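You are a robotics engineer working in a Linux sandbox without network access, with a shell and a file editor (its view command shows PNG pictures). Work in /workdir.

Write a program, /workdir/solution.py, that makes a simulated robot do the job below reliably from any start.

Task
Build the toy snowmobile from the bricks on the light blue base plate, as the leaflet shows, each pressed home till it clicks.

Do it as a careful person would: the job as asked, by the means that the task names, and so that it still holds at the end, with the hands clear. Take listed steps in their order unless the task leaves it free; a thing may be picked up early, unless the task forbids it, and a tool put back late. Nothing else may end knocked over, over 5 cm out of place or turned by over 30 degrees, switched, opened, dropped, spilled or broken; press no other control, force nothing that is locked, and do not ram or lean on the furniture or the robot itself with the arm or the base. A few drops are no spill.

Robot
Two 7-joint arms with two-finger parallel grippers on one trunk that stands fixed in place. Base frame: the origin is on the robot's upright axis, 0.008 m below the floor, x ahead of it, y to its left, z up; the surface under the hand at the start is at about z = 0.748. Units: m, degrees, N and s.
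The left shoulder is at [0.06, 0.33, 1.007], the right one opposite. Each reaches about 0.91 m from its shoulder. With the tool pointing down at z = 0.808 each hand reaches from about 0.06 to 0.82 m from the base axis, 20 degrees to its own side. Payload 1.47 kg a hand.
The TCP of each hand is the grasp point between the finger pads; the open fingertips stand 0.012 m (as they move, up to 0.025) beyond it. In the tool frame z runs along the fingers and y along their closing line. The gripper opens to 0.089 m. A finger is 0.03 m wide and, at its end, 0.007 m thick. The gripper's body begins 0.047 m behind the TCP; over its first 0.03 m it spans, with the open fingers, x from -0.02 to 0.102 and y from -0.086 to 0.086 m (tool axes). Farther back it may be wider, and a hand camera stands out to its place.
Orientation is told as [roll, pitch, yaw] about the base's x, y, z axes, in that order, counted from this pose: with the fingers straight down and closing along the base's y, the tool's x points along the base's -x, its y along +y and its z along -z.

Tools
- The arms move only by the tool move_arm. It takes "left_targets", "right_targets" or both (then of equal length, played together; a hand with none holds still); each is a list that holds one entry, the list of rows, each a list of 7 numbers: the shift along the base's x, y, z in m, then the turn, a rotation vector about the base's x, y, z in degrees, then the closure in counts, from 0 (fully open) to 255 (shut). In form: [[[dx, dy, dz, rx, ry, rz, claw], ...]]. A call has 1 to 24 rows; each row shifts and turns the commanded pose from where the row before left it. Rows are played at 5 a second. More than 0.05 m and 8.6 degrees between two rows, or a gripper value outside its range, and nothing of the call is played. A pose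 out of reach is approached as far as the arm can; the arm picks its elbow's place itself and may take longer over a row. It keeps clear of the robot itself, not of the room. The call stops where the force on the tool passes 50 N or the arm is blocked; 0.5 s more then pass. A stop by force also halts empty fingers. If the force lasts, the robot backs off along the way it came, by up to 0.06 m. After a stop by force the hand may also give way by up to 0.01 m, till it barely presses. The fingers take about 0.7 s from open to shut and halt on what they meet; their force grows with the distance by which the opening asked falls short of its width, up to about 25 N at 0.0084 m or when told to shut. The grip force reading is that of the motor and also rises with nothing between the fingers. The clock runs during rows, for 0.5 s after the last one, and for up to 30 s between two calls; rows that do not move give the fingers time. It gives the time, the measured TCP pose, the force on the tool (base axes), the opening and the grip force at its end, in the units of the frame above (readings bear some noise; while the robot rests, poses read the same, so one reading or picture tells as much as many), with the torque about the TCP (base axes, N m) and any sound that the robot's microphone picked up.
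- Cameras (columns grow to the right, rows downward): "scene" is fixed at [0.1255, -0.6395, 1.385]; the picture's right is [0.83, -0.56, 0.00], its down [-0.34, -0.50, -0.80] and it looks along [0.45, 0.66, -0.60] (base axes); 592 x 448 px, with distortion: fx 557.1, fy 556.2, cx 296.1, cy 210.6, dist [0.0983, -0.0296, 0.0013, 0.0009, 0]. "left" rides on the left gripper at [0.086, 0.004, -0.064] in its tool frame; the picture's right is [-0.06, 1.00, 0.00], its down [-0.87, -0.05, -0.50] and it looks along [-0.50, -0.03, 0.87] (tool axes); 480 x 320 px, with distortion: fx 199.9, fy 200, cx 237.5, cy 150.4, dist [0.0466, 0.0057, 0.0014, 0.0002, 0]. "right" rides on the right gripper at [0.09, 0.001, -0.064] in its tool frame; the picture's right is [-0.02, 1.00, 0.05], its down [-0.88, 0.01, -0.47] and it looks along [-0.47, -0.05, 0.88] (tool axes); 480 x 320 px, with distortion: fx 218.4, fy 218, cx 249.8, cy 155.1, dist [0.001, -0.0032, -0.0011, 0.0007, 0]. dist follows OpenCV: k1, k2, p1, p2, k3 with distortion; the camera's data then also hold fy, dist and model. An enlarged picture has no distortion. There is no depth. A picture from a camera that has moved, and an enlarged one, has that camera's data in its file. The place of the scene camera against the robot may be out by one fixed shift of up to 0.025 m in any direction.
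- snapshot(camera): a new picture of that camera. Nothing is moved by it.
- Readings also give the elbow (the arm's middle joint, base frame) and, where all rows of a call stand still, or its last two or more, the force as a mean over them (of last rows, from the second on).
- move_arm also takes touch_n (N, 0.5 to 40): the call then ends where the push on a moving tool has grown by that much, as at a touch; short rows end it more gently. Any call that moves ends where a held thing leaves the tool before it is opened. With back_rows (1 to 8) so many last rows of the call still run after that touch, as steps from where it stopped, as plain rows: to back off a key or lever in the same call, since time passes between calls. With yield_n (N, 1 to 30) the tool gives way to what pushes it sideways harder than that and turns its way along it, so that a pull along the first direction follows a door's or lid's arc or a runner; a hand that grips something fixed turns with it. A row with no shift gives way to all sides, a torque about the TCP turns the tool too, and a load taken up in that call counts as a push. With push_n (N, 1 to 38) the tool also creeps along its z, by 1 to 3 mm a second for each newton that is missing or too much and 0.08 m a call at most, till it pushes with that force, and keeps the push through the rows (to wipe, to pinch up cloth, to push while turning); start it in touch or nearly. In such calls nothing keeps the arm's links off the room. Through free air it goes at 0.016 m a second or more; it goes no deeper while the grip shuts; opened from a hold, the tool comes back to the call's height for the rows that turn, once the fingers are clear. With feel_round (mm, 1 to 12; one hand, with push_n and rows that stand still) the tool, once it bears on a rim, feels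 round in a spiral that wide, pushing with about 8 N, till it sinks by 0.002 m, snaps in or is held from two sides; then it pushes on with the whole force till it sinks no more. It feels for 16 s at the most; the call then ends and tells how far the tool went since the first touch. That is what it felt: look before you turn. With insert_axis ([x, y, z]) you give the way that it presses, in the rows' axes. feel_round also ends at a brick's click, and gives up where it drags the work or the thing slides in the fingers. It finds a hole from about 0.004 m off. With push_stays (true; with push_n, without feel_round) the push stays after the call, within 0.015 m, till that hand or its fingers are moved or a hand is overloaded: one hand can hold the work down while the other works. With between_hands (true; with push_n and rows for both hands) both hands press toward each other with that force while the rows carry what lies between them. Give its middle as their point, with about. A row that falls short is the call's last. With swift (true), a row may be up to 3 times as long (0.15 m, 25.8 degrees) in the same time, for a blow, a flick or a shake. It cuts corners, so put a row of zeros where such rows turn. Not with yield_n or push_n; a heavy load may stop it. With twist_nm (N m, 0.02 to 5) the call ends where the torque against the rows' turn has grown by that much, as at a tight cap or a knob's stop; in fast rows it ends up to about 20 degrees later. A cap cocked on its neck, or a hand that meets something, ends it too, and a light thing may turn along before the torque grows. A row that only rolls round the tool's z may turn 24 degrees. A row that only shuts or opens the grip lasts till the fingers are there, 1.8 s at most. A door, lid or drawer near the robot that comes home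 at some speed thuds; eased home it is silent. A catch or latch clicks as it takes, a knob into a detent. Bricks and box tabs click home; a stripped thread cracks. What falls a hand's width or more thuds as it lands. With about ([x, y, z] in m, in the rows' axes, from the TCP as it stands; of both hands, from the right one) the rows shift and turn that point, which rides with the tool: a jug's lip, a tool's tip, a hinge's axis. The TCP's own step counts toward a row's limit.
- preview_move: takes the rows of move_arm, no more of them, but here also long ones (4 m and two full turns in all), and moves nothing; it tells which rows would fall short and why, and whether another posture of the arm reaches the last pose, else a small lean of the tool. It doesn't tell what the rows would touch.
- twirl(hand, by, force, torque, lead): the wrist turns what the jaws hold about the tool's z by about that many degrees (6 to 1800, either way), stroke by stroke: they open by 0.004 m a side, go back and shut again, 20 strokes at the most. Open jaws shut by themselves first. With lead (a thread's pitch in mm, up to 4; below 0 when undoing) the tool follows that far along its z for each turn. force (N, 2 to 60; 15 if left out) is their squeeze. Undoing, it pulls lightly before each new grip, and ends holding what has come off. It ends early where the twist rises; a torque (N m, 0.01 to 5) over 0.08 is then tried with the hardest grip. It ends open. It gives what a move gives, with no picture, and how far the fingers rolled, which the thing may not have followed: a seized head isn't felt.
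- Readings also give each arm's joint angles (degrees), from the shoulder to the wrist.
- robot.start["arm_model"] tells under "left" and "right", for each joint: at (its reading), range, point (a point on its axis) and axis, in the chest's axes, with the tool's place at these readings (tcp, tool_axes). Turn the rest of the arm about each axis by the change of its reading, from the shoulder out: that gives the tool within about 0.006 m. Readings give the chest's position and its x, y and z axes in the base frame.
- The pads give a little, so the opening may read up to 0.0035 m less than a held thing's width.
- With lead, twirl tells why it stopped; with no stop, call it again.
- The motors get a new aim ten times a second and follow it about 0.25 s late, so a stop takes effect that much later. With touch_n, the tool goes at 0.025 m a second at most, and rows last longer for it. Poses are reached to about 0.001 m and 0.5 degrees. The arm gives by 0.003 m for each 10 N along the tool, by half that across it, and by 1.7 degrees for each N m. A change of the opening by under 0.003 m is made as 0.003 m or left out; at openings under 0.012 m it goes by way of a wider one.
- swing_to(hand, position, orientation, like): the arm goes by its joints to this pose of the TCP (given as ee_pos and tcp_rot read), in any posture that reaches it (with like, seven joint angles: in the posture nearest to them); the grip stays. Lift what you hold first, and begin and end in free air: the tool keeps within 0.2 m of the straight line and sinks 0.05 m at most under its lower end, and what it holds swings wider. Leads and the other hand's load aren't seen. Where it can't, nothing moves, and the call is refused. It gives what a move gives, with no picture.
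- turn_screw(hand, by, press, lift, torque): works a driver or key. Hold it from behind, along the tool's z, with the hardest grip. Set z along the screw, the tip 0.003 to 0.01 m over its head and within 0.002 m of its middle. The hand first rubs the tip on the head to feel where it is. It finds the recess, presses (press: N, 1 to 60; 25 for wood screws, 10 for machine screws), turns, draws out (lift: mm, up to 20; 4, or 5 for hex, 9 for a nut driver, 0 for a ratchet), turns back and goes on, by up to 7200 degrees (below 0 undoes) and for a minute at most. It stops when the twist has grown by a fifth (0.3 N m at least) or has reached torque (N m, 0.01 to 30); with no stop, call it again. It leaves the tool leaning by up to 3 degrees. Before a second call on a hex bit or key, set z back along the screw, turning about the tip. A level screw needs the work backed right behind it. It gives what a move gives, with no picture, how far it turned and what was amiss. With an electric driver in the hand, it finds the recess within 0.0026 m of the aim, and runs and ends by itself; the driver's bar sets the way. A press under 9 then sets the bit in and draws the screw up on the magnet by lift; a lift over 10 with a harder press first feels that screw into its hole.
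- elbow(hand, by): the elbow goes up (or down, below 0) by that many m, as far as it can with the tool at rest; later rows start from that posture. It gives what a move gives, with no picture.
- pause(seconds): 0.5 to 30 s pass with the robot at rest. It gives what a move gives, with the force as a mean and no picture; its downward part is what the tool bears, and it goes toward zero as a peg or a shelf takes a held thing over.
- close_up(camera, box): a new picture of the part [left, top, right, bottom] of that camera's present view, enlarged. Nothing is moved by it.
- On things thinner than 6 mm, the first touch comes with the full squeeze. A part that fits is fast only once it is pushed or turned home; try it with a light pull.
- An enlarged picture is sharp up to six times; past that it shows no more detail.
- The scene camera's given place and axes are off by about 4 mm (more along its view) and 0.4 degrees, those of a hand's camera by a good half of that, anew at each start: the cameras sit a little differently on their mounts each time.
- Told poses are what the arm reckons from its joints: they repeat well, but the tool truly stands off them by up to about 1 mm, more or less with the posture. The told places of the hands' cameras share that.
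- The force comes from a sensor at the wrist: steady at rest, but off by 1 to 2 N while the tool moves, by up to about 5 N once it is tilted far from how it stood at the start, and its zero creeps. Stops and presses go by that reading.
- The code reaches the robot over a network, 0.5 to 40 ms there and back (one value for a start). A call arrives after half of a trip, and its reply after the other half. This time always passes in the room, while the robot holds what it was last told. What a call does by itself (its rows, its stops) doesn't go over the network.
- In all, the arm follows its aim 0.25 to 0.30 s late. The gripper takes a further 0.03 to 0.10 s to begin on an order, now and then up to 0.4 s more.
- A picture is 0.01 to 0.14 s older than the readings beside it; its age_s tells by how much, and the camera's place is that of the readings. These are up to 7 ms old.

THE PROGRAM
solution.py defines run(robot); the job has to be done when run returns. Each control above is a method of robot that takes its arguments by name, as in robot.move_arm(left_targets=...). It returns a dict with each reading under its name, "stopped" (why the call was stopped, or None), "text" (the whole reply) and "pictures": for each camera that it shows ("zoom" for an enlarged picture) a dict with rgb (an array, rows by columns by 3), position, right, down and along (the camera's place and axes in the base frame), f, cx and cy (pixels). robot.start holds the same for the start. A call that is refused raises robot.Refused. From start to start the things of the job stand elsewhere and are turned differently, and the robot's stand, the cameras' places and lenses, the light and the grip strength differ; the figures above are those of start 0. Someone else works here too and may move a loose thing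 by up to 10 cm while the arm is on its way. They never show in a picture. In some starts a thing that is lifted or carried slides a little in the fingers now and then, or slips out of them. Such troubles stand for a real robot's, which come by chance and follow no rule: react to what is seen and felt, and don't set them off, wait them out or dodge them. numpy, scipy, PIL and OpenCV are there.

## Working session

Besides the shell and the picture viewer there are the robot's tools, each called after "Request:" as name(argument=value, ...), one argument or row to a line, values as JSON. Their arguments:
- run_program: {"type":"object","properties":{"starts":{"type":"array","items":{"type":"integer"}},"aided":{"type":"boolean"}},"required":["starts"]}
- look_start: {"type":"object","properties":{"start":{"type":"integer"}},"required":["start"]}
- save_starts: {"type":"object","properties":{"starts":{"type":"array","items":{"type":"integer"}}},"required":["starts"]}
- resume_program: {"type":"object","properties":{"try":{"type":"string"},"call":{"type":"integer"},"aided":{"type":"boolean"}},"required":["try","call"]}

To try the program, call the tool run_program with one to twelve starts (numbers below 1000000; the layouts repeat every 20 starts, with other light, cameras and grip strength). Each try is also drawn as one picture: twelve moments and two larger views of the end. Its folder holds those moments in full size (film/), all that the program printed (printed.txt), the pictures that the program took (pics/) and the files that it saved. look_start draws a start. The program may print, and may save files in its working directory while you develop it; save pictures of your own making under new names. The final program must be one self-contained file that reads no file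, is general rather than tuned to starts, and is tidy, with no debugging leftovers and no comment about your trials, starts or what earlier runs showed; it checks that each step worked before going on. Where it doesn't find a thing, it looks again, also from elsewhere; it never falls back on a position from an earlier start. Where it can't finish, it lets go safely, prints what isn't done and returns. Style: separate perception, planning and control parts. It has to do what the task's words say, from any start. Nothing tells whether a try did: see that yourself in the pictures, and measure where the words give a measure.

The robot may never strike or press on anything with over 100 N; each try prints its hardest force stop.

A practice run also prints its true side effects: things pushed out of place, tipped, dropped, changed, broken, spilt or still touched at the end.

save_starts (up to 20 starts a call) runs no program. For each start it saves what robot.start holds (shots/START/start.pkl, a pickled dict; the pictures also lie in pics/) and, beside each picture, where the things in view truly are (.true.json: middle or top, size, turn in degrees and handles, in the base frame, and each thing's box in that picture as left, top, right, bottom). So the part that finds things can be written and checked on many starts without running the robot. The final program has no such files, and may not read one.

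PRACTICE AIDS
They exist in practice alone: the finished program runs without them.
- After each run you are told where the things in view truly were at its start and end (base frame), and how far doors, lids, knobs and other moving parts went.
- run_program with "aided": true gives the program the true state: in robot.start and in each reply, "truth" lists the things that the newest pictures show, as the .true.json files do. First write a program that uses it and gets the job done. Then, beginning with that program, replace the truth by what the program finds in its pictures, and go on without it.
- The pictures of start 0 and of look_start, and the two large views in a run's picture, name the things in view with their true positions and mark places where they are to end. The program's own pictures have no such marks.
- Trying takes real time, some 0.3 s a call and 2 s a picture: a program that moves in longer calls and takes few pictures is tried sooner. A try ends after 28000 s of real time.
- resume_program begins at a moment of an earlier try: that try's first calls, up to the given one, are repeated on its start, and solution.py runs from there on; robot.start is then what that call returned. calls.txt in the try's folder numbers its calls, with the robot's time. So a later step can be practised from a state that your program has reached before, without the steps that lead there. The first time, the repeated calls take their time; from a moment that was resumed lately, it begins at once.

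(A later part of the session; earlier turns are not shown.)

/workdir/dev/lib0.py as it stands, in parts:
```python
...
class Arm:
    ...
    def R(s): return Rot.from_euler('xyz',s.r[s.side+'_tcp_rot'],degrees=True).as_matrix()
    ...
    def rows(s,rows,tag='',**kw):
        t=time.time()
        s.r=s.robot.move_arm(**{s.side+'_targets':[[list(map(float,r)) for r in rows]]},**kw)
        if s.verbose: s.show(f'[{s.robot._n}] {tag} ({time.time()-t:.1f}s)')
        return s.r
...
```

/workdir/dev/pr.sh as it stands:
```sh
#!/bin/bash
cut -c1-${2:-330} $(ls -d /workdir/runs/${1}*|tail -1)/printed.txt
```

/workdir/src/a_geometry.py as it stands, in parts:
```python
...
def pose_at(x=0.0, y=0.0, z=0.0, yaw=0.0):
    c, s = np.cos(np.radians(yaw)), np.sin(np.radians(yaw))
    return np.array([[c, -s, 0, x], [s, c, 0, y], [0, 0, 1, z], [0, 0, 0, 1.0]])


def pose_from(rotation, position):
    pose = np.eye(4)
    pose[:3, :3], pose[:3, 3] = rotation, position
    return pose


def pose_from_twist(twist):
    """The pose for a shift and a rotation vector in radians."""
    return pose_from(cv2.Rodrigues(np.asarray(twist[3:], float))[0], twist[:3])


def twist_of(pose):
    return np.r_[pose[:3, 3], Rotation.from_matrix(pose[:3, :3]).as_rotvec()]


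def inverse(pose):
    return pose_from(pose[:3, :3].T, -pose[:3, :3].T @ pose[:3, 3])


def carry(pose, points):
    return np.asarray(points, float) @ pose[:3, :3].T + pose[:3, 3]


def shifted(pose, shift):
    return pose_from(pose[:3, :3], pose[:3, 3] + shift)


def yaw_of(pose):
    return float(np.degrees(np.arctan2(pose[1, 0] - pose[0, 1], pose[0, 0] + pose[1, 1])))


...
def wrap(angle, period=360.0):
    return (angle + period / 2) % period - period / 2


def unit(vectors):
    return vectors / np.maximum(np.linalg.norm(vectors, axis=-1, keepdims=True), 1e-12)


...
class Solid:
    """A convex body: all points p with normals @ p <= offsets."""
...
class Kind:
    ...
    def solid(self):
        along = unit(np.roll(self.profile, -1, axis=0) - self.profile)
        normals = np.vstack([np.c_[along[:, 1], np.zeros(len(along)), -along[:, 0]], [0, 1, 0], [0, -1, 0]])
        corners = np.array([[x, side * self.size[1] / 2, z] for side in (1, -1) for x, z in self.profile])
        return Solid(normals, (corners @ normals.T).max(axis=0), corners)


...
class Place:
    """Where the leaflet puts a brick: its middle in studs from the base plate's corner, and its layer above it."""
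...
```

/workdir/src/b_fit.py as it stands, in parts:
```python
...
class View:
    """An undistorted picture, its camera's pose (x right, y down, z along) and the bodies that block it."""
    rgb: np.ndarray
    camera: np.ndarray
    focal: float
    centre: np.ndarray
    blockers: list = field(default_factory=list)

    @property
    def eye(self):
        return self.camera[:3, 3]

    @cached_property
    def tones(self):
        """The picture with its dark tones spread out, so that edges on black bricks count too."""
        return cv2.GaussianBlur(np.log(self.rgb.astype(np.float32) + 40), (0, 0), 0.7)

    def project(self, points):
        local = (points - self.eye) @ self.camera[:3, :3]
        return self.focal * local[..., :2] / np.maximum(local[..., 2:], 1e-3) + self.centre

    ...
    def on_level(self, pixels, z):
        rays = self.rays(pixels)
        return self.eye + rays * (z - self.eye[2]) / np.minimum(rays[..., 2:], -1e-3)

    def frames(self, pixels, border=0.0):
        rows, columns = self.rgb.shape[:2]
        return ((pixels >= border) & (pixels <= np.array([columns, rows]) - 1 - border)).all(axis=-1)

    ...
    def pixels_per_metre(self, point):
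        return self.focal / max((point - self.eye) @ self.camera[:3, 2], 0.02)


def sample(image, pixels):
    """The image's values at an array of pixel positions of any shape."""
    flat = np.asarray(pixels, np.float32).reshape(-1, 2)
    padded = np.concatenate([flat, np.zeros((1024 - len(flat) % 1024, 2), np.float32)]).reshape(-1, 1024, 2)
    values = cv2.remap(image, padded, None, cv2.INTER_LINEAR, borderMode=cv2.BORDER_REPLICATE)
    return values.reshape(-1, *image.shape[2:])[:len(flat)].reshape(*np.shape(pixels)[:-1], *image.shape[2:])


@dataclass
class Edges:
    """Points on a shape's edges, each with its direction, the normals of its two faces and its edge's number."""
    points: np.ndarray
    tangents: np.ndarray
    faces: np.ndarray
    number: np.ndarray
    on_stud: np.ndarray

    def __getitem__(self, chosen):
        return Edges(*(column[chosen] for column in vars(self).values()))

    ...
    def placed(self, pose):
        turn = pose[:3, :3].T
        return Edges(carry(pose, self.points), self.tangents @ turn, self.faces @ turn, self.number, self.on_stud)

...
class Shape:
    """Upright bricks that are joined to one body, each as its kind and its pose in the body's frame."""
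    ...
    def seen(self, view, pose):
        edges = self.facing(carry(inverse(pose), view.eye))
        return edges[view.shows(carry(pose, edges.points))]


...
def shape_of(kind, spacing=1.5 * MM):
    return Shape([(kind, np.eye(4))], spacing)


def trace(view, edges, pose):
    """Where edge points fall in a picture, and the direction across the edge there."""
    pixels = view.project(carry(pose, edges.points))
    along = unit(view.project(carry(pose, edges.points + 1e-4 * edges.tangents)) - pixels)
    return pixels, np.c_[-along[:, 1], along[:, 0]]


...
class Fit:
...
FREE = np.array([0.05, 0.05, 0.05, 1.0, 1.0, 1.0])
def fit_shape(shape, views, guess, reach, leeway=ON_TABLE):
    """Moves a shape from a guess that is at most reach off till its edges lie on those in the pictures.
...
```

View /workdir/pics/a.png

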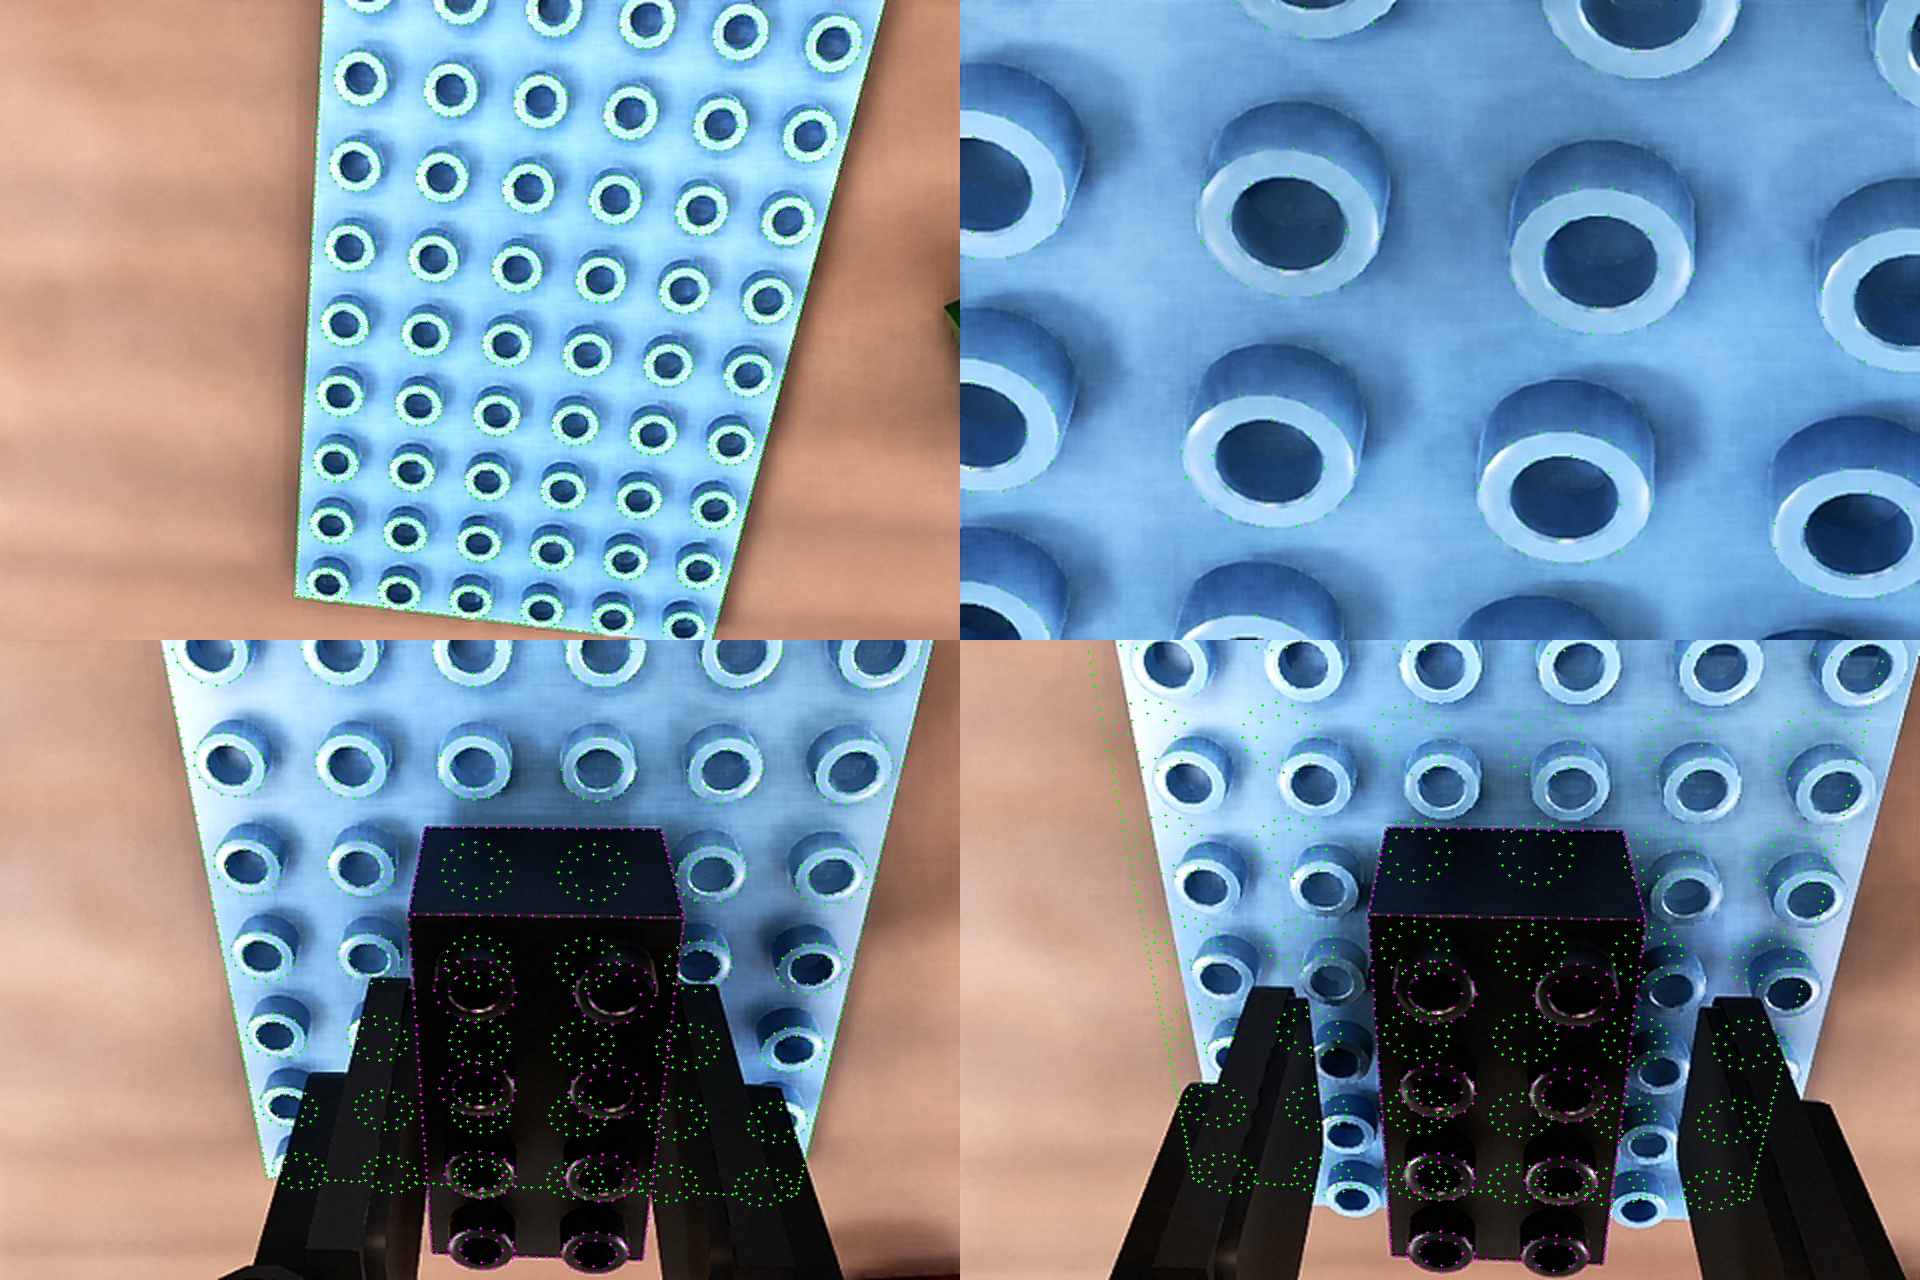

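```bash
cd /workdir && cat dev/lib0.py - > solution.py <<'EOF'
def run(robot):
    a=Arm(robot,'right'); a.verbose=False
    cp=a.p; cR=a.R
    def mv(rows,tag,**kw):
        nonlocal cp,cR
        for r in rows:
            cp=cp+r[:3]; cR=Rot.from_rotvec(r[3:6],degrees=True).as_matrix()@cR
        a.rows([list(r)+[0] for r in rows],**kw)
        print(f'{tag:10s}',np.round((a.p-cp)*1000,1),np.round(Rot.from_matrix(a.R@cR.T).as_rotvec(degrees=True),1),'  abs',a.r['right_ee_pos'],a.r['right_tcp_rot'],a.r['right_joint angles'])
    np.set_printoptions(formatter={'float':lambda x:f'{x:5.1f}'})
    mv([[0.01,0,-0.02,0,0,-4]]*10,'big')
    mv([[0]*6]*5,'hold')
    for i in range(8): mv([[0.0002,0,0,0,0,0]],'x+.2')
    for i in range(8): mv([[-0.0002,0,0,0,0,0]],'x-.2')
    for i in range(8): mv([[0,0,0,0,0,0.1]],'yaw+.1')
    for i in range(6): mv([[0,0,0,0,0,-0.1]],'yaw-.1')
    for i in range(6): mv([[0,0.0003,0,0,0,0]],'y+.3')
    for i in range(6): mv([[0,0,-0.002,0,0,0]],'z-2')
    for i in range(3): mv([[0,0,-0.001,0,0,0]]*5,'z-5 touch',touch_n=3)
    for i in range(3): 
        mv([[0,0,0.01,0,0,0]],'z+10')
        mv([[0,0,-0.002,0,0,0]]*5,'z-10')
    for i in range(6): mv([[0,0,0,0.1,0,0]],'roll+.1')
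    mv([[0]*6]*24,'hold')
EOF
```

```text
(no output)
```

Request:
run_program(
  starts=[0],
  aided=true,
)

```text
start 0: the program ran to its end; ended at 57 s after 60 calls; force stops 0; side effects: none; picture: runs/005_start0/film.png
truly, at the start (base frame, m): light blue base plate middle [0.51, -0.061, 0.753], turned 173.0 degrees; black one-by-four building plate middle [0.419, 0.22, 0.753], turned 109.0 degrees; black one-by-four building plate middle [0.529, -0.244, 0.753], turned 109.0 degrees; grey two-by-four building plate middle [0.454, 0.316, 0.753], turned 106.0 degrees; black two-by-four brick middle [0.587, -0.258, 0.759], turned 84.0 degrees; grey two-by-four brick middle [0.663, -0.294, 0.759], turned -34.0 degrees; red two-by-six building plate middle [0.652, 0.303, 0.753], turned 104.0 degrees; red two-by-two building plate middle [0.413, -0.243, 0.753], turned 55.0 degrees; black two-by-three brick middle [0.42, -0.308, 0.759], turned 162.0 degrees; red two-by-two brick middle [0.647, -0.002, 0.759], turned 92.0 degrees; red two-by-three sloped brick middle [0.572, 0.243, 0.759], turned 163.0 degrees; white two-by-two sloped brick middle [0.644, 0.135, 0.759], turned 100.0 degrees; green two-by-two brick middle [0.519, 0.037, 0.759], turned 118.0 degrees; yellow two-by-two brick middle [0.52, 0.104, 0.759], turned -88.0 degrees
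truly, at the end (base frame, m): light blue base plate middle [0.51, -0.061, 0.753], turned 173.0 degrees; black one-by-four building plate middle [0.419, 0.22, 0.753], turned 109.0 degrees; black one-by-four building plate middle [0.529, -0.244, 0.753], turned 109.0 degrees; grey two-by-four building plate middle [0.454, 0.316, 0.753], turned 106.0 degrees; black two-by-four brick middle [0.587, -0.258, 0.759], turned 84.0 degrees; grey two-by-four brick middle [0.663, -0.294, 0.759], turned -34.0 degrees; red two-by-six building plate middle [0.652, 0.303, 0.753], turned 104.0 degrees; red two-by-two building plate middle [0.413, -0.243, 0.753], turned 55.0 degrees; black two-by-three brick middle [0.42, -0.308, 0.759], turned 162.0 degrees; red two-by-two brick middle [0.647, -0.002, 0.759], turned 92.0 degrees; red two-by-three sloped brick middle [0.572, 0.243, 0.759], turned 163.0 degrees; white two-by-two sloped brick middle [0.644, 0.135, 0.759], turned 100.0 degrees; green two-by-two brick middle [0.519, 0.037, 0.759], turned 118.0 degrees; yellow two-by-two brick middle [0.52, 0.104, 0.759], turned -88.0 degrees; leaflet middle [0.834, 0.003, 0.88], turned -101.0 degrees
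   [  0.2   0.0  -0.2] [ -0.2   0.1  -0.1]   abs [0.5461, -0.1219, 0.8326] [-0.2, 0.0, -39.9] [37.1, 21.5, -14.9, 113.1, 7.4, 46.4, -122.0]
z-5 touch  [  0.0   0.1   0.1] [ -0.2   0.1  -0.1]   abs [0.5459, -0.1218, 0.8279] [-0.2, 0.0, -39.9] [37.0, 22.0, -14.7, 113.3, 7.5, 45.8, -122.1]
z-5 touch  [  0.0   0.2  -0.6] [ -0.2   0.1  -0.1]   abs [0.5459, -0.1217, 0.8222] [-0.2, 0.0, -39.9] [36.8, 22.6, -14.5, 113.4, 7.8, 45.0, -122.3]
z-5 touch  [  0.3   0.0  -0.6] [ -0.2   0.1  -0.1]   abs [0.5462, -0.1219, 0.8172] [-0.2, 0.0, -39.9] [36.7, 23.2, -14.3, 113.5, 7.9, 44.4, -122.4]
z+10       [ -0.3  -0.2  -0.7] [ -0.2   0.1  -0.1]   abs [0.5456, -0.1221, 0.8271] [-0.2, 0.0, -39.9] [36.7, 22.0, -14.5, 113.4, 7.4, 45.7, -122.0]
z-10       [  0.1   0.3  -0.1] [ -0.2   0.1  -0.1]   abs [0.546, -0.1216, 0.8177] [-0.2, 0.0, -39.9] [38.6, 23.4, -16.4, 113.5, 9.1, 44.6, -123.1]
z+10       [ -0.2   0.3  -0.6] [ -0.2   0.1  -0.1]   abs [0.5457, -0.1216, 0.8272] [-0.2, 0.0, -39.9] [38.6, 22.3, -16.5, 113.3, 8.5, 45.8, -122.8]
z-10       [  0.0  -0.1  -0.3] [ -0.2   0.1  -0.1]   abs [0.5459, -0.122, 0.8175] [-0.2, 0.0, -39.9] [38.3, 23.2, -16.1, 113.6, 8.9, 44.5, -123.1]
z+10       [ -0.5  -0.5  -0.3] [ -0.2   0.1  -0.1]   abs [0.5454, -0.1224, 0.8275] [-0.2, 0.0, -39.9] [38.4, 22.1, -16.3, 113.4, 8.4, 45.8, -122.7]
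z-10       [  0.4   0.3  -0.3] [ -0.2   0.1  -0.1]   abs [0.5463, -0.1216, 0.8175] [-0.2, 0.0, -39.9] [38.0, 23.3, -15.9, 113.5, 8.8, 44.5, -123.0]
roll+.1    [  0.4   0.3  -0.3] [ -0.3   0.1  -0.1]   abs [0.5463, -0.1216, 0.8175] [-0.2, 0.0, -39.9] [38.1, 23.3, -15.9, 113.5, 8.8, 44.5, -123.0]
roll+.1    [  0.2   0.1  -0.3] [  0.1  -0.1  -0.1]   abs [0.5461, -0.1218, 0.8175] [0.3, 0.1, -39.9] [37.9, 23.0, -15.7, 114.0, 9.1, 43.9, -123.3]
roll+.1    [  0.3   0.2  -0.2] [ -0.0  -0.1  -0.1]   abs [0.5462, -0.1217, 0.8176] [0.3, 0.1, -39.9] [37.9, 23.0, -15.7, 114.0, 9.1, 43.8, -123.3]
roll+.1    [  0.3   0.2  -0.3] [ -0.1  -0.1  -0.1]   abs [0.5462, -0.1217, 0.8175] [0.3, 0.1, -39.9] [37.9, 23.0, -15.7, 114.0, 9.1, 43.8, -123.3]
roll+.1    [  0.3   0.2  -0.3] [ -0.2  -0.1  -0.1]   abs [0.5462, -0.1217, 0.8175] [0.3, 0.1, -39.9] [37.9, 23.0, -15.7, 114.0, 9.1, 43.8, -123.3]
roll+.1    [  0.3   0.2  -0.3] [ -0.3  -0.1  -0.1]   abs [0.5462, -0.1217, 0.8175] [0.3, 0.1, -39.9] [37.9, 23.0, -15.7, 114.0, 9.1, 43.8, -123.3]
hold       [  0.3   0.2  -0.3] [ -0.3  -0.1  -0.1]   abs [0.5462, -0.1217, 0.8175] [0.3, 0.1, -39.9] [37.9, 23.0, -15.7, 114.0, 9.1, 43.8, -123.3]
```

```bash
cd /workdir && dev/pr.sh 005 | sed -e 's/, /,/g'
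```

```text
big        [  0.6  -0.4   0.2] [ -0.2   0.1  -0.0]   abs [0.5465,-0.1241,0.845] [-0.2,0.0,-40.0] [37.3,20.3,-15.4,112.6,7.0,48.1,-121.9]
hold       [ -0.1  -0.1   0.0] [ -0.2   0.1   0.1]   abs [0.5458,-0.1238,0.8448] [-0.2,0.0,-39.9] [37.4,20.2,-15.4,112.8,7.0,48.0,-121.9]
x+.2       [ -0.3  -0.1   0.0] [ -0.2   0.1   0.1]   abs [0.5458,-0.1238,0.8448] [-0.2,0.0,-39.9] [37.4,20.2,-15.4,112.8,7.0,48.0,-121.9]
x+.2       [ -0.5  -0.1   0.0] [ -0.2   0.1   0.1]   abs [0.5458,-0.1238,0.8448] [-0.2,0.0,-39.9] [37.4,20.2,-15.4,112.8,7.0,48.0,-121.9]
x+.2       [ -0.2   0.8  -0.1] [ -0.2   0.1   0.1]   abs [0.5463,-0.1229,0.8447] [-0.2,0.0,-39.9] [37.4,20.3,-15.4,112.6,7.0,48.1,-121.9]
x+.2       [  0.4   0.2  -0.1] [ -0.2   0.1   0.1]   abs [0.5471,-0.1235,0.8447] [-0.2,0.0,-39.9] [37.3,20.4,-15.4,112.5,7.1,48.2,-122.0]
x+.2       [  0.1   0.2  -0.2] [ -0.2   0.1   0.1]   abs [0.547,-0.1235,0.8446] [-0.2,0.0,-39.9] [37.3,20.4,-15.4,112.5,7.1,48.2,-122.0]
x+.2       [ -0.1   0.2  -0.1] [ -0.2   0.1   0.1]   abs [0.547,-0.1235,0.8447] [-0.2,0.0,-39.9] [37.3,20.4,-15.4,112.5,7.0,48.2,-122.0]
x+.2       [ -0.3   0.2  -0.1] [ -0.2   0.1   0.1]   abs [0.547,-0.1235,0.8447] [-0.2,0.0,-39.9] [37.3,20.4,-15.4,112.5,7.0,48.2,-122.0]
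x+.2       [ -0.5   0.2  -0.1] [ -0.2   0.1   0.1]   abs [0.547,-0.1235,0.8447] [-0.2,0.0,-39.9] [37.3,20.4,-15.4,112.5,7.1,48.2,-122.0]
x-.2       [ -0.3   0.2  -0.1] [ -0.2   0.1   0.1]   abs [0.547,-0.1235,0.8447] [-0.2,0.0,-39.9] [37.3,20.4,-15.4,112.5,7.0,48.2,-122.0]
x-.2       [ -0.1   0.2  -0.1] [ -0.2   0.1   0.1]   abs [0.547,-0.1235,0.8447] [-0.2,0.0,-39.9] [37.3,20.4,-15.4,112.5,7.0,48.2,-122.0]
x-.2       [  0.1   0.3  -0.1] [ -0.2   0.1   0.1]   abs [0.547,-0.1234,0.8447] [-0.2,0.0,-39.9] [37.3,20.4,-15.4,112.5,7.1,48.2,-122.0]
x-.2       [  0.3   0.3  -0.1] [ -0.2   0.1   0.1]   abs [0.547,-0.1234,0.8447] [-0.2,0.0,-39.9] [37.3,20.4,-15.4,112.5,7.0,48.2,-122.0]
x-.2       [  0.5   0.3  -0.1] [ -0.2   0.1   0.1]   abs [0.547,-0.1234,0.8447] [-0.2,0.0,-39.9] [37.3,20.4,-15.4,112.5,7.0,48.2,-122.0]
x-.2       [ -0.1   0.7  -0.2] [ -0.2   0.1   0.1]   abs [0.5462,-0.123,0.8446] [-0.2,0.0,-39.9] [37.4,20.3,-15.4,112.6,7.0,48.1,-121.9]
x-.2       [  0.2   0.4  -0.3] [ -0.2   0.1   0.1]   abs [0.5463,-0.1233,0.8445] [-0.2,0.0,-39.9] [37.3,20.3,-15.4,112.7,7.0,48.1,-121.9]
x-.2       [  0.4   0.4  -0.3] [ -0.2   0.1   0.1]   abs [0.5463,-0.1233,0.8445] [-0.2,0.0,-39.9] [37.3,20.3,-15.4,112.6,7.0,48.1,-121.9]
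yaw+.1     [  0.4   0.4  -0.3] [ -0.2   0.1   0.0]   abs [0.5463,-0.1233,0.8445] [-0.2,0.0,-39.9] [37.3,20.3,-15.4,112.6,7.0,48.1,-121.9]
yaw+.1     [  0.4   0.4  -0.3] [ -0.2   0.1  -0.1]   abs [0.5463,-0.1233,0.8445] [-0.2,0.0,-39.9] [37.3,20.3,-15.4,112.6,7.0,48.1,-121.9]
yaw+.1     [  0.4   0.4  -0.3] [ -0.2   0.1  -0.2]   abs [0.5463,-0.1233,0.8445] [-0.2,0.0,-39.9] [37.3,20.3,-15.4,112.6,7.0,48.1,-121.9]
yaw+.1     [  0.4   0.4  -0.3] [ -0.2   0.1  -0.3]   abs [0.5463,-0.1233,0.8445] [-0.2,0.0,-39.9] [37.3,20.3,-15.4,112.6,7.0,48.1,-121.9]
yaw+.1     [  0.4   0.4  -0.3] [ -0.2   0.1   0.1]   abs [0.5463,-0.1233,0.8445] [-0.2,0.0,-39.4] [37.3,20.3,-15.3,112.6,7.0,48.1,-122.4]
yaw+.1     [  0.4   0.3  -0.3] [ -0.2   0.1  -0.0]   abs [0.5463,-0.1234,0.8445] [-0.2,0.0,-39.4] [37.3,20.3,-15.3,112.6,7.0,48.1,-122.4]
yaw+.1     [  0.4   0.4  -0.3] [ -0.2   0.1  -0.1]   abs [0.5463,-0.1233,0.8445] [-0.2,0.0,-39.4] [37.3,20.3,-15.3,112.6,7.0,48.1,-122.4]
yaw+.1     [  0.4   0.3  -0.3] [ -0.2   0.1  -0.2]   abs [0.5463,-0.1234,0.8445] [-0.2,0.0,-39.4] [37.3,20.3,-15.3,112.6,7.0,48.1,-122.4]
yaw-.1     [  0.4   0.3  -0.3] [ -0.2   0.1  -0.1]   abs [0.5463,-0.1234,0.8445] [-0.2,0.0,-39.4] [37.3,20.3,-15.3,112.6,7.0,48.1,-122.4]
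yaw-.1     [  0.4   0.3  -0.3] [ -0.2   0.1  -0.0]   abs [0.5463,-0.1234,0.8445] [-0.2,0.0,-39.4] [37.3,20.3,-15.3,112.6,7.0,48.1,-122.4]
yaw-.1     [  0.4   0.3  -0.3] [ -0.2   0.1   0.1]   abs [0.5463,-0.1234,0.8445] [-0.2,0.0,-39.4] [37.3,20.3,-15.3,112.6,7.0,48.1,-122.4]
yaw-.1     [  0.4   0.4  -0.3] [ -0.2   0.1   0.2]   abs [0.5463,-0.1233,0.8445] [-0.2,0.0,-39.4] [37.3,20.3,-15.3,112.6,7.0,48.1,-122.4]
yaw-.1     [  0.4   0.3  -0.3] [ -0.2   0.1   0.3]   abs [0.5463,-0.1234,0.8445] [-0.2,0.0,-39.4] [37.3,20.3,-15.3,112.6,7.0,48.1,-122.4]
yaw-.1     [  0.4   0.3  -0.3] [ -0.2   0.1  -0.1]   abs [0.5463,-0.1234,0.8445] [-0.2,0.0,-39.9] [37.3,20.3,-15.3,112.6,7.0,48.1,-121.9]
y+.3       [  0.4   0.0  -0.3] [ -0.2   0.1  -0.1]   abs [0.5463,-0.1234,0.8445] [-0.2,0.0,-39.9] [37.3,20.3,-15.3,112.6,7.0,48.1,-121.9]
y+.3       [  0.4  -0.3  -0.3] [ -0.2   0.1  -0.1]   abs [0.5463,-0.1234,0.8445] [-0.2,0.0,-39.9] [37.3,20.3,-15.3,112.6,7.0,48.1,-121.9]
y+.3       [ -0.5   0.2  -0.2] [ -0.2   0.1  -0.1]   abs [0.5454,-0.1226,0.8446] [-0.2,0.0,-39.9] [37.4,20.2,-15.3,112.8,7.0,48.0,-121.8]
y+.3       [ -0.4  -0.2  -0.2] [ -0.2   0.1  -0.1]   abs [0.5455,-0.1227,0.8446] [-0.2,0.0,-39.9] [37.4,20.2,-15.3,112.8,7.0,48.0,-121.8]
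y+.3       [  0.2   0.4  -0.1] [ -0.2   0.1  -0.1]   abs [0.5461,-0.1218,0.8447] [-0.2,0.0,-39.9] [37.4,20.4,-15.3,112.6,7.0,48.1,-121.7]
y+.3       [  0.2   0.0  -0.2] [ -0.2   0.1  -0.1]   abs [0.5461,-0.1219,0.8446] [-0.2,0.0,-39.9] [37.4,20.4,-15.3,112.6,7.0,48.1,-121.8]
z-2        [  0.2  -0.1  -0.2] [ -0.2   0.1  -0.1]   abs [0.5461,-0.122,0.8426] [-0.2,0.0,-39.9] [37.3,20.6,-15.2,112.7,7.0,47.8,-121.8]
z-2        [  0.0  -0.2  -0.3] [ -0.2   0.1  -0.1]   abs [0.5459,-0.1221,0.8405] [-0.2,0.0,-39.9] [37.3,20.8,-15.1,112.8,7.1,47.5,-121.8]
z-2        [  0.1  -0.1  -0.5] [ -0.2   0.1  -0.1]   abs [0.546,-0.122,0.8383] [-0.2,0.0,-39.9] [37.2,21.0,-15.1,112.9,7.2,47.2,-121.9]
z-2        [ -0.1  -0.2  -0.8] [ -0.2   0.1  -0.1]   abs [0.5458,-0.1221,0.836] [-0.2,0.0,-39.9] [37.2,21.2,-15.0,113.0,7.3,46.9,-121.9]
z-2        [ -0.1  -0.2  -0.5] [ -0.2   0.1  -0.1]   abs [0.5458,-0.1221,0.8343] [-0.2,0.0,-39.9] [37.1,21.4,-15.0,113.0,7.3,46.7,-122.0]
z-2        [  0.2   0.0  -0.2] [ -0.2   0.1  -0.1]   abs [0.5461,-0.1219,0.8326] [-0.2,0.0,-39.9] [37.1,21.5,-14.9,113.1,7.4,46.4,-122.0]
z-5 touch  [  0.0   0.1   0.1] [ -0.2   0.1  -0.1]   abs [0.5459,-0.1218,0.8279] [-0.2,0.0,-39.9] [37.0,22.0,-14.7,113.3,7.5,45.8,-122.1]
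z-5 touch  [  0.0   0.2  -0.6] [ -0.2   0.1  -0.1]   abs [0.5459,-0.1217,0.8222] [-0.2,0.0,-39.9] [36.8,22.6,-14.5,113.4,7.8,45.0,-122.3]
z-5 touch  [  0.3   0.0  -0.6] [ -0.2   0.1  -0.1]   abs [0.5462,-0.1219,0.8172] [-0.2,0.0,-39.9] [36.7,23.2,-14.3,113.5,7.9,44.4,-122.4]
z+10       [ -0.3  -0.2  -0.7] [ -0.2   0.1  -0.1]   abs [0.5456,-0.1221,0.8271] [-0.2,0.0,-39.9] [36.7,22.0,-14.5,113.4,7.4,45.7,-122.0]
z-10       [  0.1   0.3  -0.1] [ -0.2   0.1  -0.1]   abs [0.546,-0.1216,0.8177] [-0.2,0.0,-39.9] [38.6,23.4,-16.4,113.5,9.1,44.6,-123.1]
z+10       [ -0.2   0.3  -0.6] [ -0.2   0.1  -0.1]   abs [0.5457,-0.1216,0.8272] [-0.2,0.0,-39.9] [38.6,22.3,-16.5,113.3,8.5,45.8,-122.8]
z-10       [  0.0  -0.1  -0.3] [ -0.2   0.1  -0.1]   abs [0.5459,-0.122,0.8175] [-0.2,0.0,-39.9] [38.3,23.2,-16.1,113.6,8.9,44.5,-123.1]
z+10       [ -0.5  -0.5  -0.3] [ -0.2   0.1  -0.1]   abs [0.5454,-0.1224,0.8275] [-0.2,0.0,-39.9] [38.4,22.1,-16.3,113.4,8.4,45.8,-122.7]
z-10       [  0.4   0.3  -0.3] [ -0.2   0.1  -0.1]   abs [0.5463,-0.1216,0.8175] [-0.2,0.0,-39.9] [38.0,23.3,-15.9,113.5,8.8,44.5,-123.0]
roll+.1    [  0.4   0.3  -0.3] [ -0.3   0.1  -0.1]   abs [0.5463,-0.1216,0.8175] [-0.2,0.0,-39.9] [38.1,23.3,-15.9,113.5,8.8,44.5,-123.0]
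roll+.1    [  0.2   0.1  -0.3] [  0.1  -0.1  -0.1]   abs [0.5461,-0.1218,0.8175] [0.3,0.1,-39.9] [37.9,23.0,-15.7,114.0,9.1,43.9,-123.3]
roll+.1    [  0.3   0.2  -0.2] [ -0.0  -0.1  -0.1]   abs [0.5462,-0.1217,0.8176] [0.3,0.1,-39.9] [37.9,23.0,-15.7,114.0,9.1,43.8,-123.3]
roll+.1    [  0.3   0.2  -0.3] [ -0.1  -0.1  -0.1]   abs [0.5462,-0.1217,0.8175] [0.3,0.1,-39.9] [37.9,23.0,-15.7,114.0,9.1,43.8,-123.3]
roll+.1    [  0.3   0.2  -0.3] [ -0.2  -0.1  -0.1]   abs [0.5462,-0.1217,0.8175] [0.3,0.1,-39.9] [37.9,23.0,-15.7,114.0,9.1,43.8,-123.3]
roll+.1    [  0.3   0.2  -0.3] [ -0.3  -0.1  -0.1]   abs [0.5462,-0.1217,0.8175] [0.3,0.1,-39.9] [37.9,23.0,-15.7,114.0,9.1,43.8,-123.3]
hold       [  0.3   0.2  -0.3] [ -0.3  -0.1  -0.1]   abs [0.5462,-0.1217,0.8175] [0.3,0.1,-39.9] [37.9,23.0,-15.7,114.0,9.1,43.8,-123.3]
```

```bash
cd /workdir && python3 - <<'EOF'
s=open('src/b_fit.py').read()
s=s.replace('''        return self.focal / max((point - self.eye) @ self.camera[:3, 2], 0.02)
''','''        return self.focal / max((point - self.eye) @ self.camera[:3, 2], 0.02)

    def from_above(self, middle, half, grain):
        """A square round a point as a camera at the same place, looking straight down, would show it."""
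        count = 2 * int(half / grain) + 1
        offset = (middle - self.eye)[:2] / grain * (1, -1)
        plan = View(self.rgb, pose_from(np.diag([1.0, -1, -1]), self.eye), (self.eye[2] - middle[2]) / grain,
                    count // 2 - offset, self.blockers)
        pixels = self.project(plan.on_level(np.dstack(np.meshgrid(np.arange(count), np.arange(count))), middle[2]))
        blur = max(0.3, 0.4 * grain * self.pixels_per_metre(middle))
        plan.rgb = sample(cv2.GaussianBlur(self.rgb, (0, 0), blur), pixels)
        plan.known = self.frames(pixels, 2)
        return plan

    @cached_property
    def grain_field(self):
        """For each pixel the clearness of its edge times the cosine and sine of twice the edge's direction."""
        dx, dy = (cv2.Sobel(self.tones, cv2.CV_32F, i, 1 - i) / 8 for i in (1, 0))
        xx, yy, xy = (dx * dx).sum(axis=2), (dy * dy).sum(axis=2), (dx * dy).sum(axis=2)
        scale = self.known / (xx + yy + 0.05 ** 2)
        return cv2.GaussianBlur(np.dstack([(xx - yy) * scale, 2 * xy * scale]).astype(np.float32), (0, 0), 0.6)
''').replace('''    blockers: list = field(default_factory=list)
''','''    blockers: list = field(default_factory=list)
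    known: object = True
''')
s+='''

def search_shape(shape, view, guess, reach, turns, keep=1, grain=0.7 * MM):
    """Slides a level shape up to reach round a guess, at each of the turns; gives the best poses, best first."""
    middle = carry(guess, [0, 0, np.median(shape.edges.points[:, 2])])
    radius = np.linalg.norm(shape.edges.points, axis=1).max()
    plan = view.from_above(middle, 1.15 * radius + reach + 10 * MM, grain)
    slack, found = int(reach / grain), []
    side = len(plan.rgb) - 2 * slack
    for turn in turns:
        pose = guess @ pose_at(yaw=turn)
        edges = shape.seen(plan, pose)
        if len(edges) < 10:
            continue
        pixels, across = trace(plan, edges, pose)
        cells = np.clip(np.round(pixels).astype(int) - slack, 0, side - 1)
        template = np.zeros((side, side, 2), np.float32)
        np.add.at(template, (cells[:, 1], cells[:, 0]),
                  np.c_[across[:, 0] ** 2 - across[:, 1] ** 2, 2 * across[:, 0] * across[:, 1]] / len(edges))
        scores = cv2.matchTemplate(plan.grain_field, template, cv2.TM_CCORR)
        for _ in range(keep):
            _, score, _, (column, row) = cv2.minMaxLoc(scores)
            found.append((score, shifted(pose, np.array([column - slack, slack - row, 0]) * grain)))
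            cv2.circle(scores, (column, row), int(6 * MM / grain), -1.0, -1)
    best = []
    for score, pose in sorted(found, key=lambda pair: -pair[0]):
        if all(np.linalg.norm(pose[:2, 3] - other.pose[:2, 3]) > 5 * MM
               or abs(wrap(yaw_of(pose) - yaw_of(other.pose))) > 20 for other in best):
            best.append(Fit(pose, score, 0))
    return best[:keep]

'''
open('src/b_fit.py','w').write(s)
EOF
cat > src/m_control.py <<'EOF'

# ---------------------------------------------------------------------------------------------------------------
# Control: one arm with its gripper and its camera
# ---------------------------------------------------------------------------------------------------------------

class Arm:
    """Keeps the commanded pose (aim) and the newest readings of one arm."""

    def __init__(self, robot, side):
        self.robot, self.side, self.reading = robot, side, robot.start
        self.sense = 1 if side == "left" else -1
        self.shoulder = np.add(robot.start["chest position"], robot.start["arm_model"][side]["point"][0])
        self.aim = self.pose
        self.claw = 0
        self.sounds = []
        self.lens = robot.start["pictures"][side]
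        self.mount = inverse(self.pose) @ camera_pose(self.lens)
        self.correction = np.eye(4)

    @property
    def pose(self):
        turn = Rotation.from_euler("xyz", self.reading[f"{self.side}_tcp_rot"], degrees=True)
        return pose_from(turn.as_matrix(), self.reading[f"{self.side}_ee_pos"])

    @property
    def force(self):
        return np.array(self.reading[f"{self.side}_contact_force"])

    @property
    def opening(self):
        return self.reading[f"{self.side}_grip_width"]

    def winding(self, pose):
        """The hand's yaw, counted so that the wrist gets from one to another without passing its stop."""
        heading = np.degrees(np.arctan2(*(pose[:3, 3] - self.shoulder)[1::-1])) + 175 * self.sense
        return heading + wrap(yaw_of(pose) - heading)

    def way_to(self, start, goal, stride):
        first, last = self.winding(start), self.winding(goal)
        leans = [twist_of(pose_at(yaw=-yaw) @ pose)[3:] for yaw, pose in ((first, start), (last, goal))]
        turn = abs(last - first) + np.degrees(np.linalg.norm(leans[1] - leans[0]))
        shift = goal[:3, 3] - start[:3, 3]
        count = int(max(np.linalg.norm(shift) / stride, turn / 8)) + 1
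        return [pose_at(*(start[:3, 3] + part * shift), first + part * (last - first))
                @ pose_from_twist(np.r_[0, 0, 0, leans[0] + part * (leans[1] - leans[0])])
                for part in np.arange(1, count + 1) / count]

    def play(self, poses, **options):
        rows = []
        for before, after in zip([self.aim, *poses], poses):
            turn = np.degrees(twist_of(after @ inverse(before))[3:])
            rows.append([*map(float, after[:3, 3] - before[:3, 3]), *map(float, turn), self.claw])
        self.reading = self.robot.move_arm(**{f"{self.side}_targets": [rows]}, **options)
        if self.reading.get("heard"):
            self.sounds.append(self.reading["heard"])
        if self.reading["stopped"]:
            here = self.pose[:3, 3]
            nearest = min([self.aim, *poses], key=lambda pose: np.linalg.norm(pose[:3, 3] - here))
            line = unit(poses[-1][:3, 3] - self.aim[:3, 3])
            self.aim = shifted(nearest, line * (line @ (here - nearest[:3, 3])))
        else:
            self.aim = poses[-1]
        return not self.reading["stopped"]

    def go(self, *goals, opening=None, stride=0.035, rest=0, **options):
        if opening is not None:
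            self.claw = int(np.clip(round(255 * (1 - opening / WIDEST)), 0, 255))
        poses = []
        for start, goal in zip([self.aim, *goals], goals):
            poses += self.way_to(start, goal, stride)
        poses += poses[-1:] * rest
        return all(self.play(poses[i:i + 24], **options) for i in range(0, len(poses), 24))

    def grip(self, opening):
        self.go(self.aim, opening=opening)

    def picture(self, box):
        shot = self.robot.close_up(camera=self.side, box=[int(round(value)) for value in box])["pictures"]["zoom"]
        hand = camera_pose(shot) @ inverse(self.mount)
        view = View(np.ascontiguousarray(shot["rgb"]), hand @ self.correction @ self.mount, shot["f"],
                    np.array([shot["cx"], shot["cy"]]), [solid.placed(hand) for solid in finger_solids(self.opening)])
        view.hand = hand
        return view

    def look_at(self, points, margin=8 * MM):
        rows, columns = self.lens["rgb"].shape[:2]
        wide = View(self.lens["rgb"], self.pose @ self.correction @ self.mount, self.lens["f"],
                    np.array([self.lens["cx"], self.lens["cy"]]))
        pixels = wide.project(points)
        size = np.array([columns, rows], float)
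        extent = np.ptp(pixels, axis=0) + 2 * margin * wide.pixels_per_metre(points.mean(axis=0))
        half = size / 2 * np.clip((extent / size).max(), 1 / 6, 1)
        middle = np.clip((pixels.min(axis=0) + pixels.max(axis=0)) / 2, half, size - half)
        return self.picture([*(middle - half), *(middle + half)])


def camera_pose(shot):
    left, _, right = np.linalg.svd(np.c_[shot["right"], shot["down"], shot["along"]])
    return pose_from(left @ right, shot["position"])


WIDEST = 88.7 * MM


def tip_depth(opening):
    """How far the fingertips stand beyond the TCP; they swing on links as they close."""
    return np.interp(opening / MM, [0, 16, 26, 37, 47, 61, 75, 89], [24.1, 24.9, 24.8, 24.2, 23.0, 20.5, 16.9, 12.0]) * MM


def finger_solids(opening):
    tip, solids = -tip_depth(opening), []
    for half, thick, rise in ((15 * MM, 7 * MM, 0), (15 * MM, 13 * MM, 18 * MM), (20 * MM, 30 * MM, 38 * MM)):
        solids += [Solid.box([-half, opening / 2, tip + rise], [half, opening / 2 + thick, 0.05]).placed(pose_at(yaw=yaw))
                   for yaw in (0, 180)]
    return solids

EOF
cat > dev/trace.py <<'EOF'

import time as _time
np.set_printoptions(suppress=True,linewidth=200,precision=4)
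def fmt(p):
    return f"{np.round(p[:3,3]*1000,2)} {np.round(Rotation.from_matrix(p[:3,:3]).as_euler('xyz',degrees=True),2)}"
_play=Arm.play
def _tplay(self,poses,**o):
    ok=_play(self,poses,**o); r=self.reading; k=self.side
    extra=[l[:260] for l in r['text'].split('\n') if not l.startswith(('t:','left_','right_','chest','left joints','right joints')) and 'as much as was asked' not in l]
    d=self.pose[:3,3]-self.aim[:3,3]
    print(f"  [{self.robot._n-1}] {k[0]} {np.round(self.pose[:3,3]*1000,1)} {r[k+'_tcp_rot']} d{np.round(d*1000,1)} F{r[k+'_contact_force']} w{self.opening*1000:.1f} {o or ''} {'' if ok else 'STOP'} {extra or ''}".replace(', ',','))
    return ok
Arm.play=_tplay
def truth(r,name,k=0):
    t=[t for t in r['truth'] if t['name']==name][k]
    return pose_at(*t['centre'][:2],t['foot_top_z'][0],t['yaw'])
NAMES={BASE:'light blue base plate',SKI:'black one-by-four building plate',GREY_PLATE:'grey two-by-four building plate',TRACK:'black two-by-four brick',GREY_BRICK:'grey two-by-four brick',LONG_DECK:'red two-by-six building plate',SHORT_DECK:'red two-by-two building plate',SEAT:'black two-by-three brick',ENGINE:'red two-by-two brick',HOOD:'red two-by-three sloped brick',SCREEN:'white two-by-two sloped brick',RIDER:'green two-by-two brick',HELMET:'yellow two-by-two brick'}
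EOF
cat > dev/exp_common.py <<'EOF'

class X:
    def __init__(s,robot,side='right'):
        s.robot=robot; s.a=Arm(robot,side); s.base=truth(robot.start,NAMES[BASE]); s.T=s.base[2,3]; s.built=[(BASE,np.eye(4))]; s.first=True
    def see_base(s,block=()):
        a=s.a
        v=a.look_at(carry(s.base,BASE.solid.corners)); v.blockers+=list(block)
        sh=Shape(s.built)
        g=search_shape(sh,v,s.base,7*MM,range(-4,5))[0]
        f=fit_shape(sh,[v],g.pose,2*MM,np.array([.05,.05,.01,.002,.002,1])); s.base=f.pose
        print('base',fmt(f.pose),round(f.support,2)); return v
    def see_held(s):
        a=s.a; g=a.pose@s.held
        v=a.look_at(carry(g,s.kind.solid.corners))
        g=search_shape(shape_of(s.kind),v,g,6*MM,[0])[0].pose
        f=fit_shape(shape_of(s.kind),[v],g,3*MM,FREE); s.held=inverse(v.hand)@f.pose
        print('held',fmt(s.held),round(f.support,2)); return f.pose
    def pick(s,kind,k,gz):
        a=s.a; s.kind=kind; b=truth(s.robot.start,NAMES[kind],k); w=kind.size[1]; s.w=w
        print('=====',kind.name)
        yaw=(yaw_of(b)-10)%180-170 if a.side=='right' else (yaw_of(b)+10)%180-10
        g=pose_at(*b[:2,3],s.T+tip_depth(w)+gz,yaw)
        a.go(shifted(g,UP*0.08),g,opening=w+0.018,rest=1); a.grip(0)
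        s.held=pose_at(0,0,s.T-a.pose[2,3])
        a.go(shifted(g,UP*0.07)); s.see_held()
    def align(s,place,off=(0,0,0),hover=7*MM):
        a=s.a; s.place=place
        def goal(h):
            t=s.base@place.pose
            if abs(wrap(yaw_of(t)-a.sense*80))>90: t=t@pose_at(yaw=180)
            s.target=t
            return shifted(t@pose_at(off[0]*MM,off[1]*MM,0,off[2])@inverse(s.held),UP*h)
        a.go(shifted(goal(0),UP*(a.aim[2,3]-goal(0)[2,3]+0.02)),goal(0.025))
        p=s.see_held(); s.see_base([s.kind.solid.placed(p)])
        a.go(goal(hover),stride=0.005,rest=1); s.seat=goal(0)
        s.rel()
        a.go(goal(-0.001),stride=0.001,touch_n=2); s.rel()
    def rel(s):
        print('   rel',fmt(inverse(s.target)@s.a.pose@s.held))
    def check(s):
        a=s.a
        s.see_base([s.kind.solid.placed(s.base@s.place.pose)])
        t=s.base@s.place.pose
        v=a.look_at(carry(t,s.kind.solid.corners))
        fs=[fit_shape(shape_of(s.kind),[v],search_shape(shape_of(s.kind),v,shifted(t,UP*h),5*MM,[-4,0,4])[0].pose,2*MM,FREE) for h in (0,4*MM)]
        f=max(fs,key=lambda f:f.support)
        print('CHECK',fmt(inverse(t)@f.pose),round(f.support,2))
    def release(s):
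        a=s.a
        a.grip(s.w+0.012); a.go(shifted(a.aim,UP*0.04)); s.check()
EOF
cat > dev/mk.sh <<'EOF'
#!/bin/bash
# builds a development solution.py: sources + named dev files + stdin
cd /workdir; cat src/[a-y]_*.py "$@" - > solution.py; python3 -m py_compile solution.py
EOF
chmod +x dev/mk.sh
dev/mk.sh dev/trace.py dev/exp_common.py <<'EOF'
def run(robot):
    x=X(robot); a=x.a
    x.pick(TRACK,0,6*MM)
    x.align(Place(0,TRACK,3,3,0))
    a.play([a.aim]*10,push_n=30); x.rel()
    a.play([a.aim]*3); x.rel()
    x.release()
    x.pick(SEAT,0,6*MM)
    x.align(Place(0,SEAT,2.5,3,3))
    a.play([a.aim]*10,push_n=30,feel_round=2); x.rel()
    a.play([a.aim]*3); x.rel()
    x.release()
    x.pick(SKI,1,1*MM)
    x.align(Place(0,SKI,8,1.5,0))
    x.release()
    a.grip(0.004)
    t=x.base@x.place.pose@pose_at(yaw=180)
    a.go(shifted(t,UP*(0.024+0.018)))
    a.go(shifted(t,UP*(0.024+0.008)),stride=0.001,touch_n=2)
    a.play([a.aim]*10,push_n=30)
    a.play([a.aim]*3)
    a.go(shifted(a.aim,UP*0.04)); a.grip(0.04); x.check()
    x.pick(SHORT_DECK,0,4.4*MM)
    x.align(Place(0,SHORT_DECK,8,4,0))
    a.play([a.aim]*10,push_n=30); x.rel()
    a.play([a.aim]*3); x.rel()
    x.release()
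    print(' '*3000)
EOF
```

```text
(no output)
```

Request:
run_program(
  starts=[0],
  aided=true,
)

```text
start 0: the program ran to its end; ended at 99 s after 67 calls; force stops 2, the hardest at 50 N; side effects: none; picture: runs/006_start0/film.png
truly, at the start (base frame, m): light blue base plate middle [0.51, -0.061, 0.753], turned 173.0 degrees; black one-by-four building plate middle [0.419, 0.22, 0.753], turned 109.0 degrees; black one-by-four building plate middle [0.529, -0.244, 0.753], turned 109.0 degrees; grey two-by-four building plate middle [0.454, 0.316, 0.753], turned 106.0 degrees; black two-by-four brick middle [0.587, -0.258, 0.759], turned 84.0 degrees; grey two-by-four brick middle [0.663, -0.294, 0.759], turned -34.0 degrees; red two-by-six building plate middle [0.652, 0.303, 0.753], turned 104.0 degrees; red two-by-two building plate middle [0.413, -0.243, 0.753], turned 55.0 degrees; black two-by-three brick middle [0.42, -0.308, 0.759], turned 162.0 degrees; red two-by-two brick middle [0.647, -0.002, 0.759], turned 92.0 degrees; red two-by-three sloped brick middle [0.572, 0.243, 0.759], turned 163.0 degrees; white two-by-two sloped brick middle [0.644, 0.135, 0.759], turned 100.0 degrees; green two-by-two brick middle [0.519, 0.037, 0.759], turned 118.0 degrees; yellow two-by-two brick middle [0.52, 0.104, 0.759], turned -88.0 degrees
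truly, at the end (base frame, m):
```

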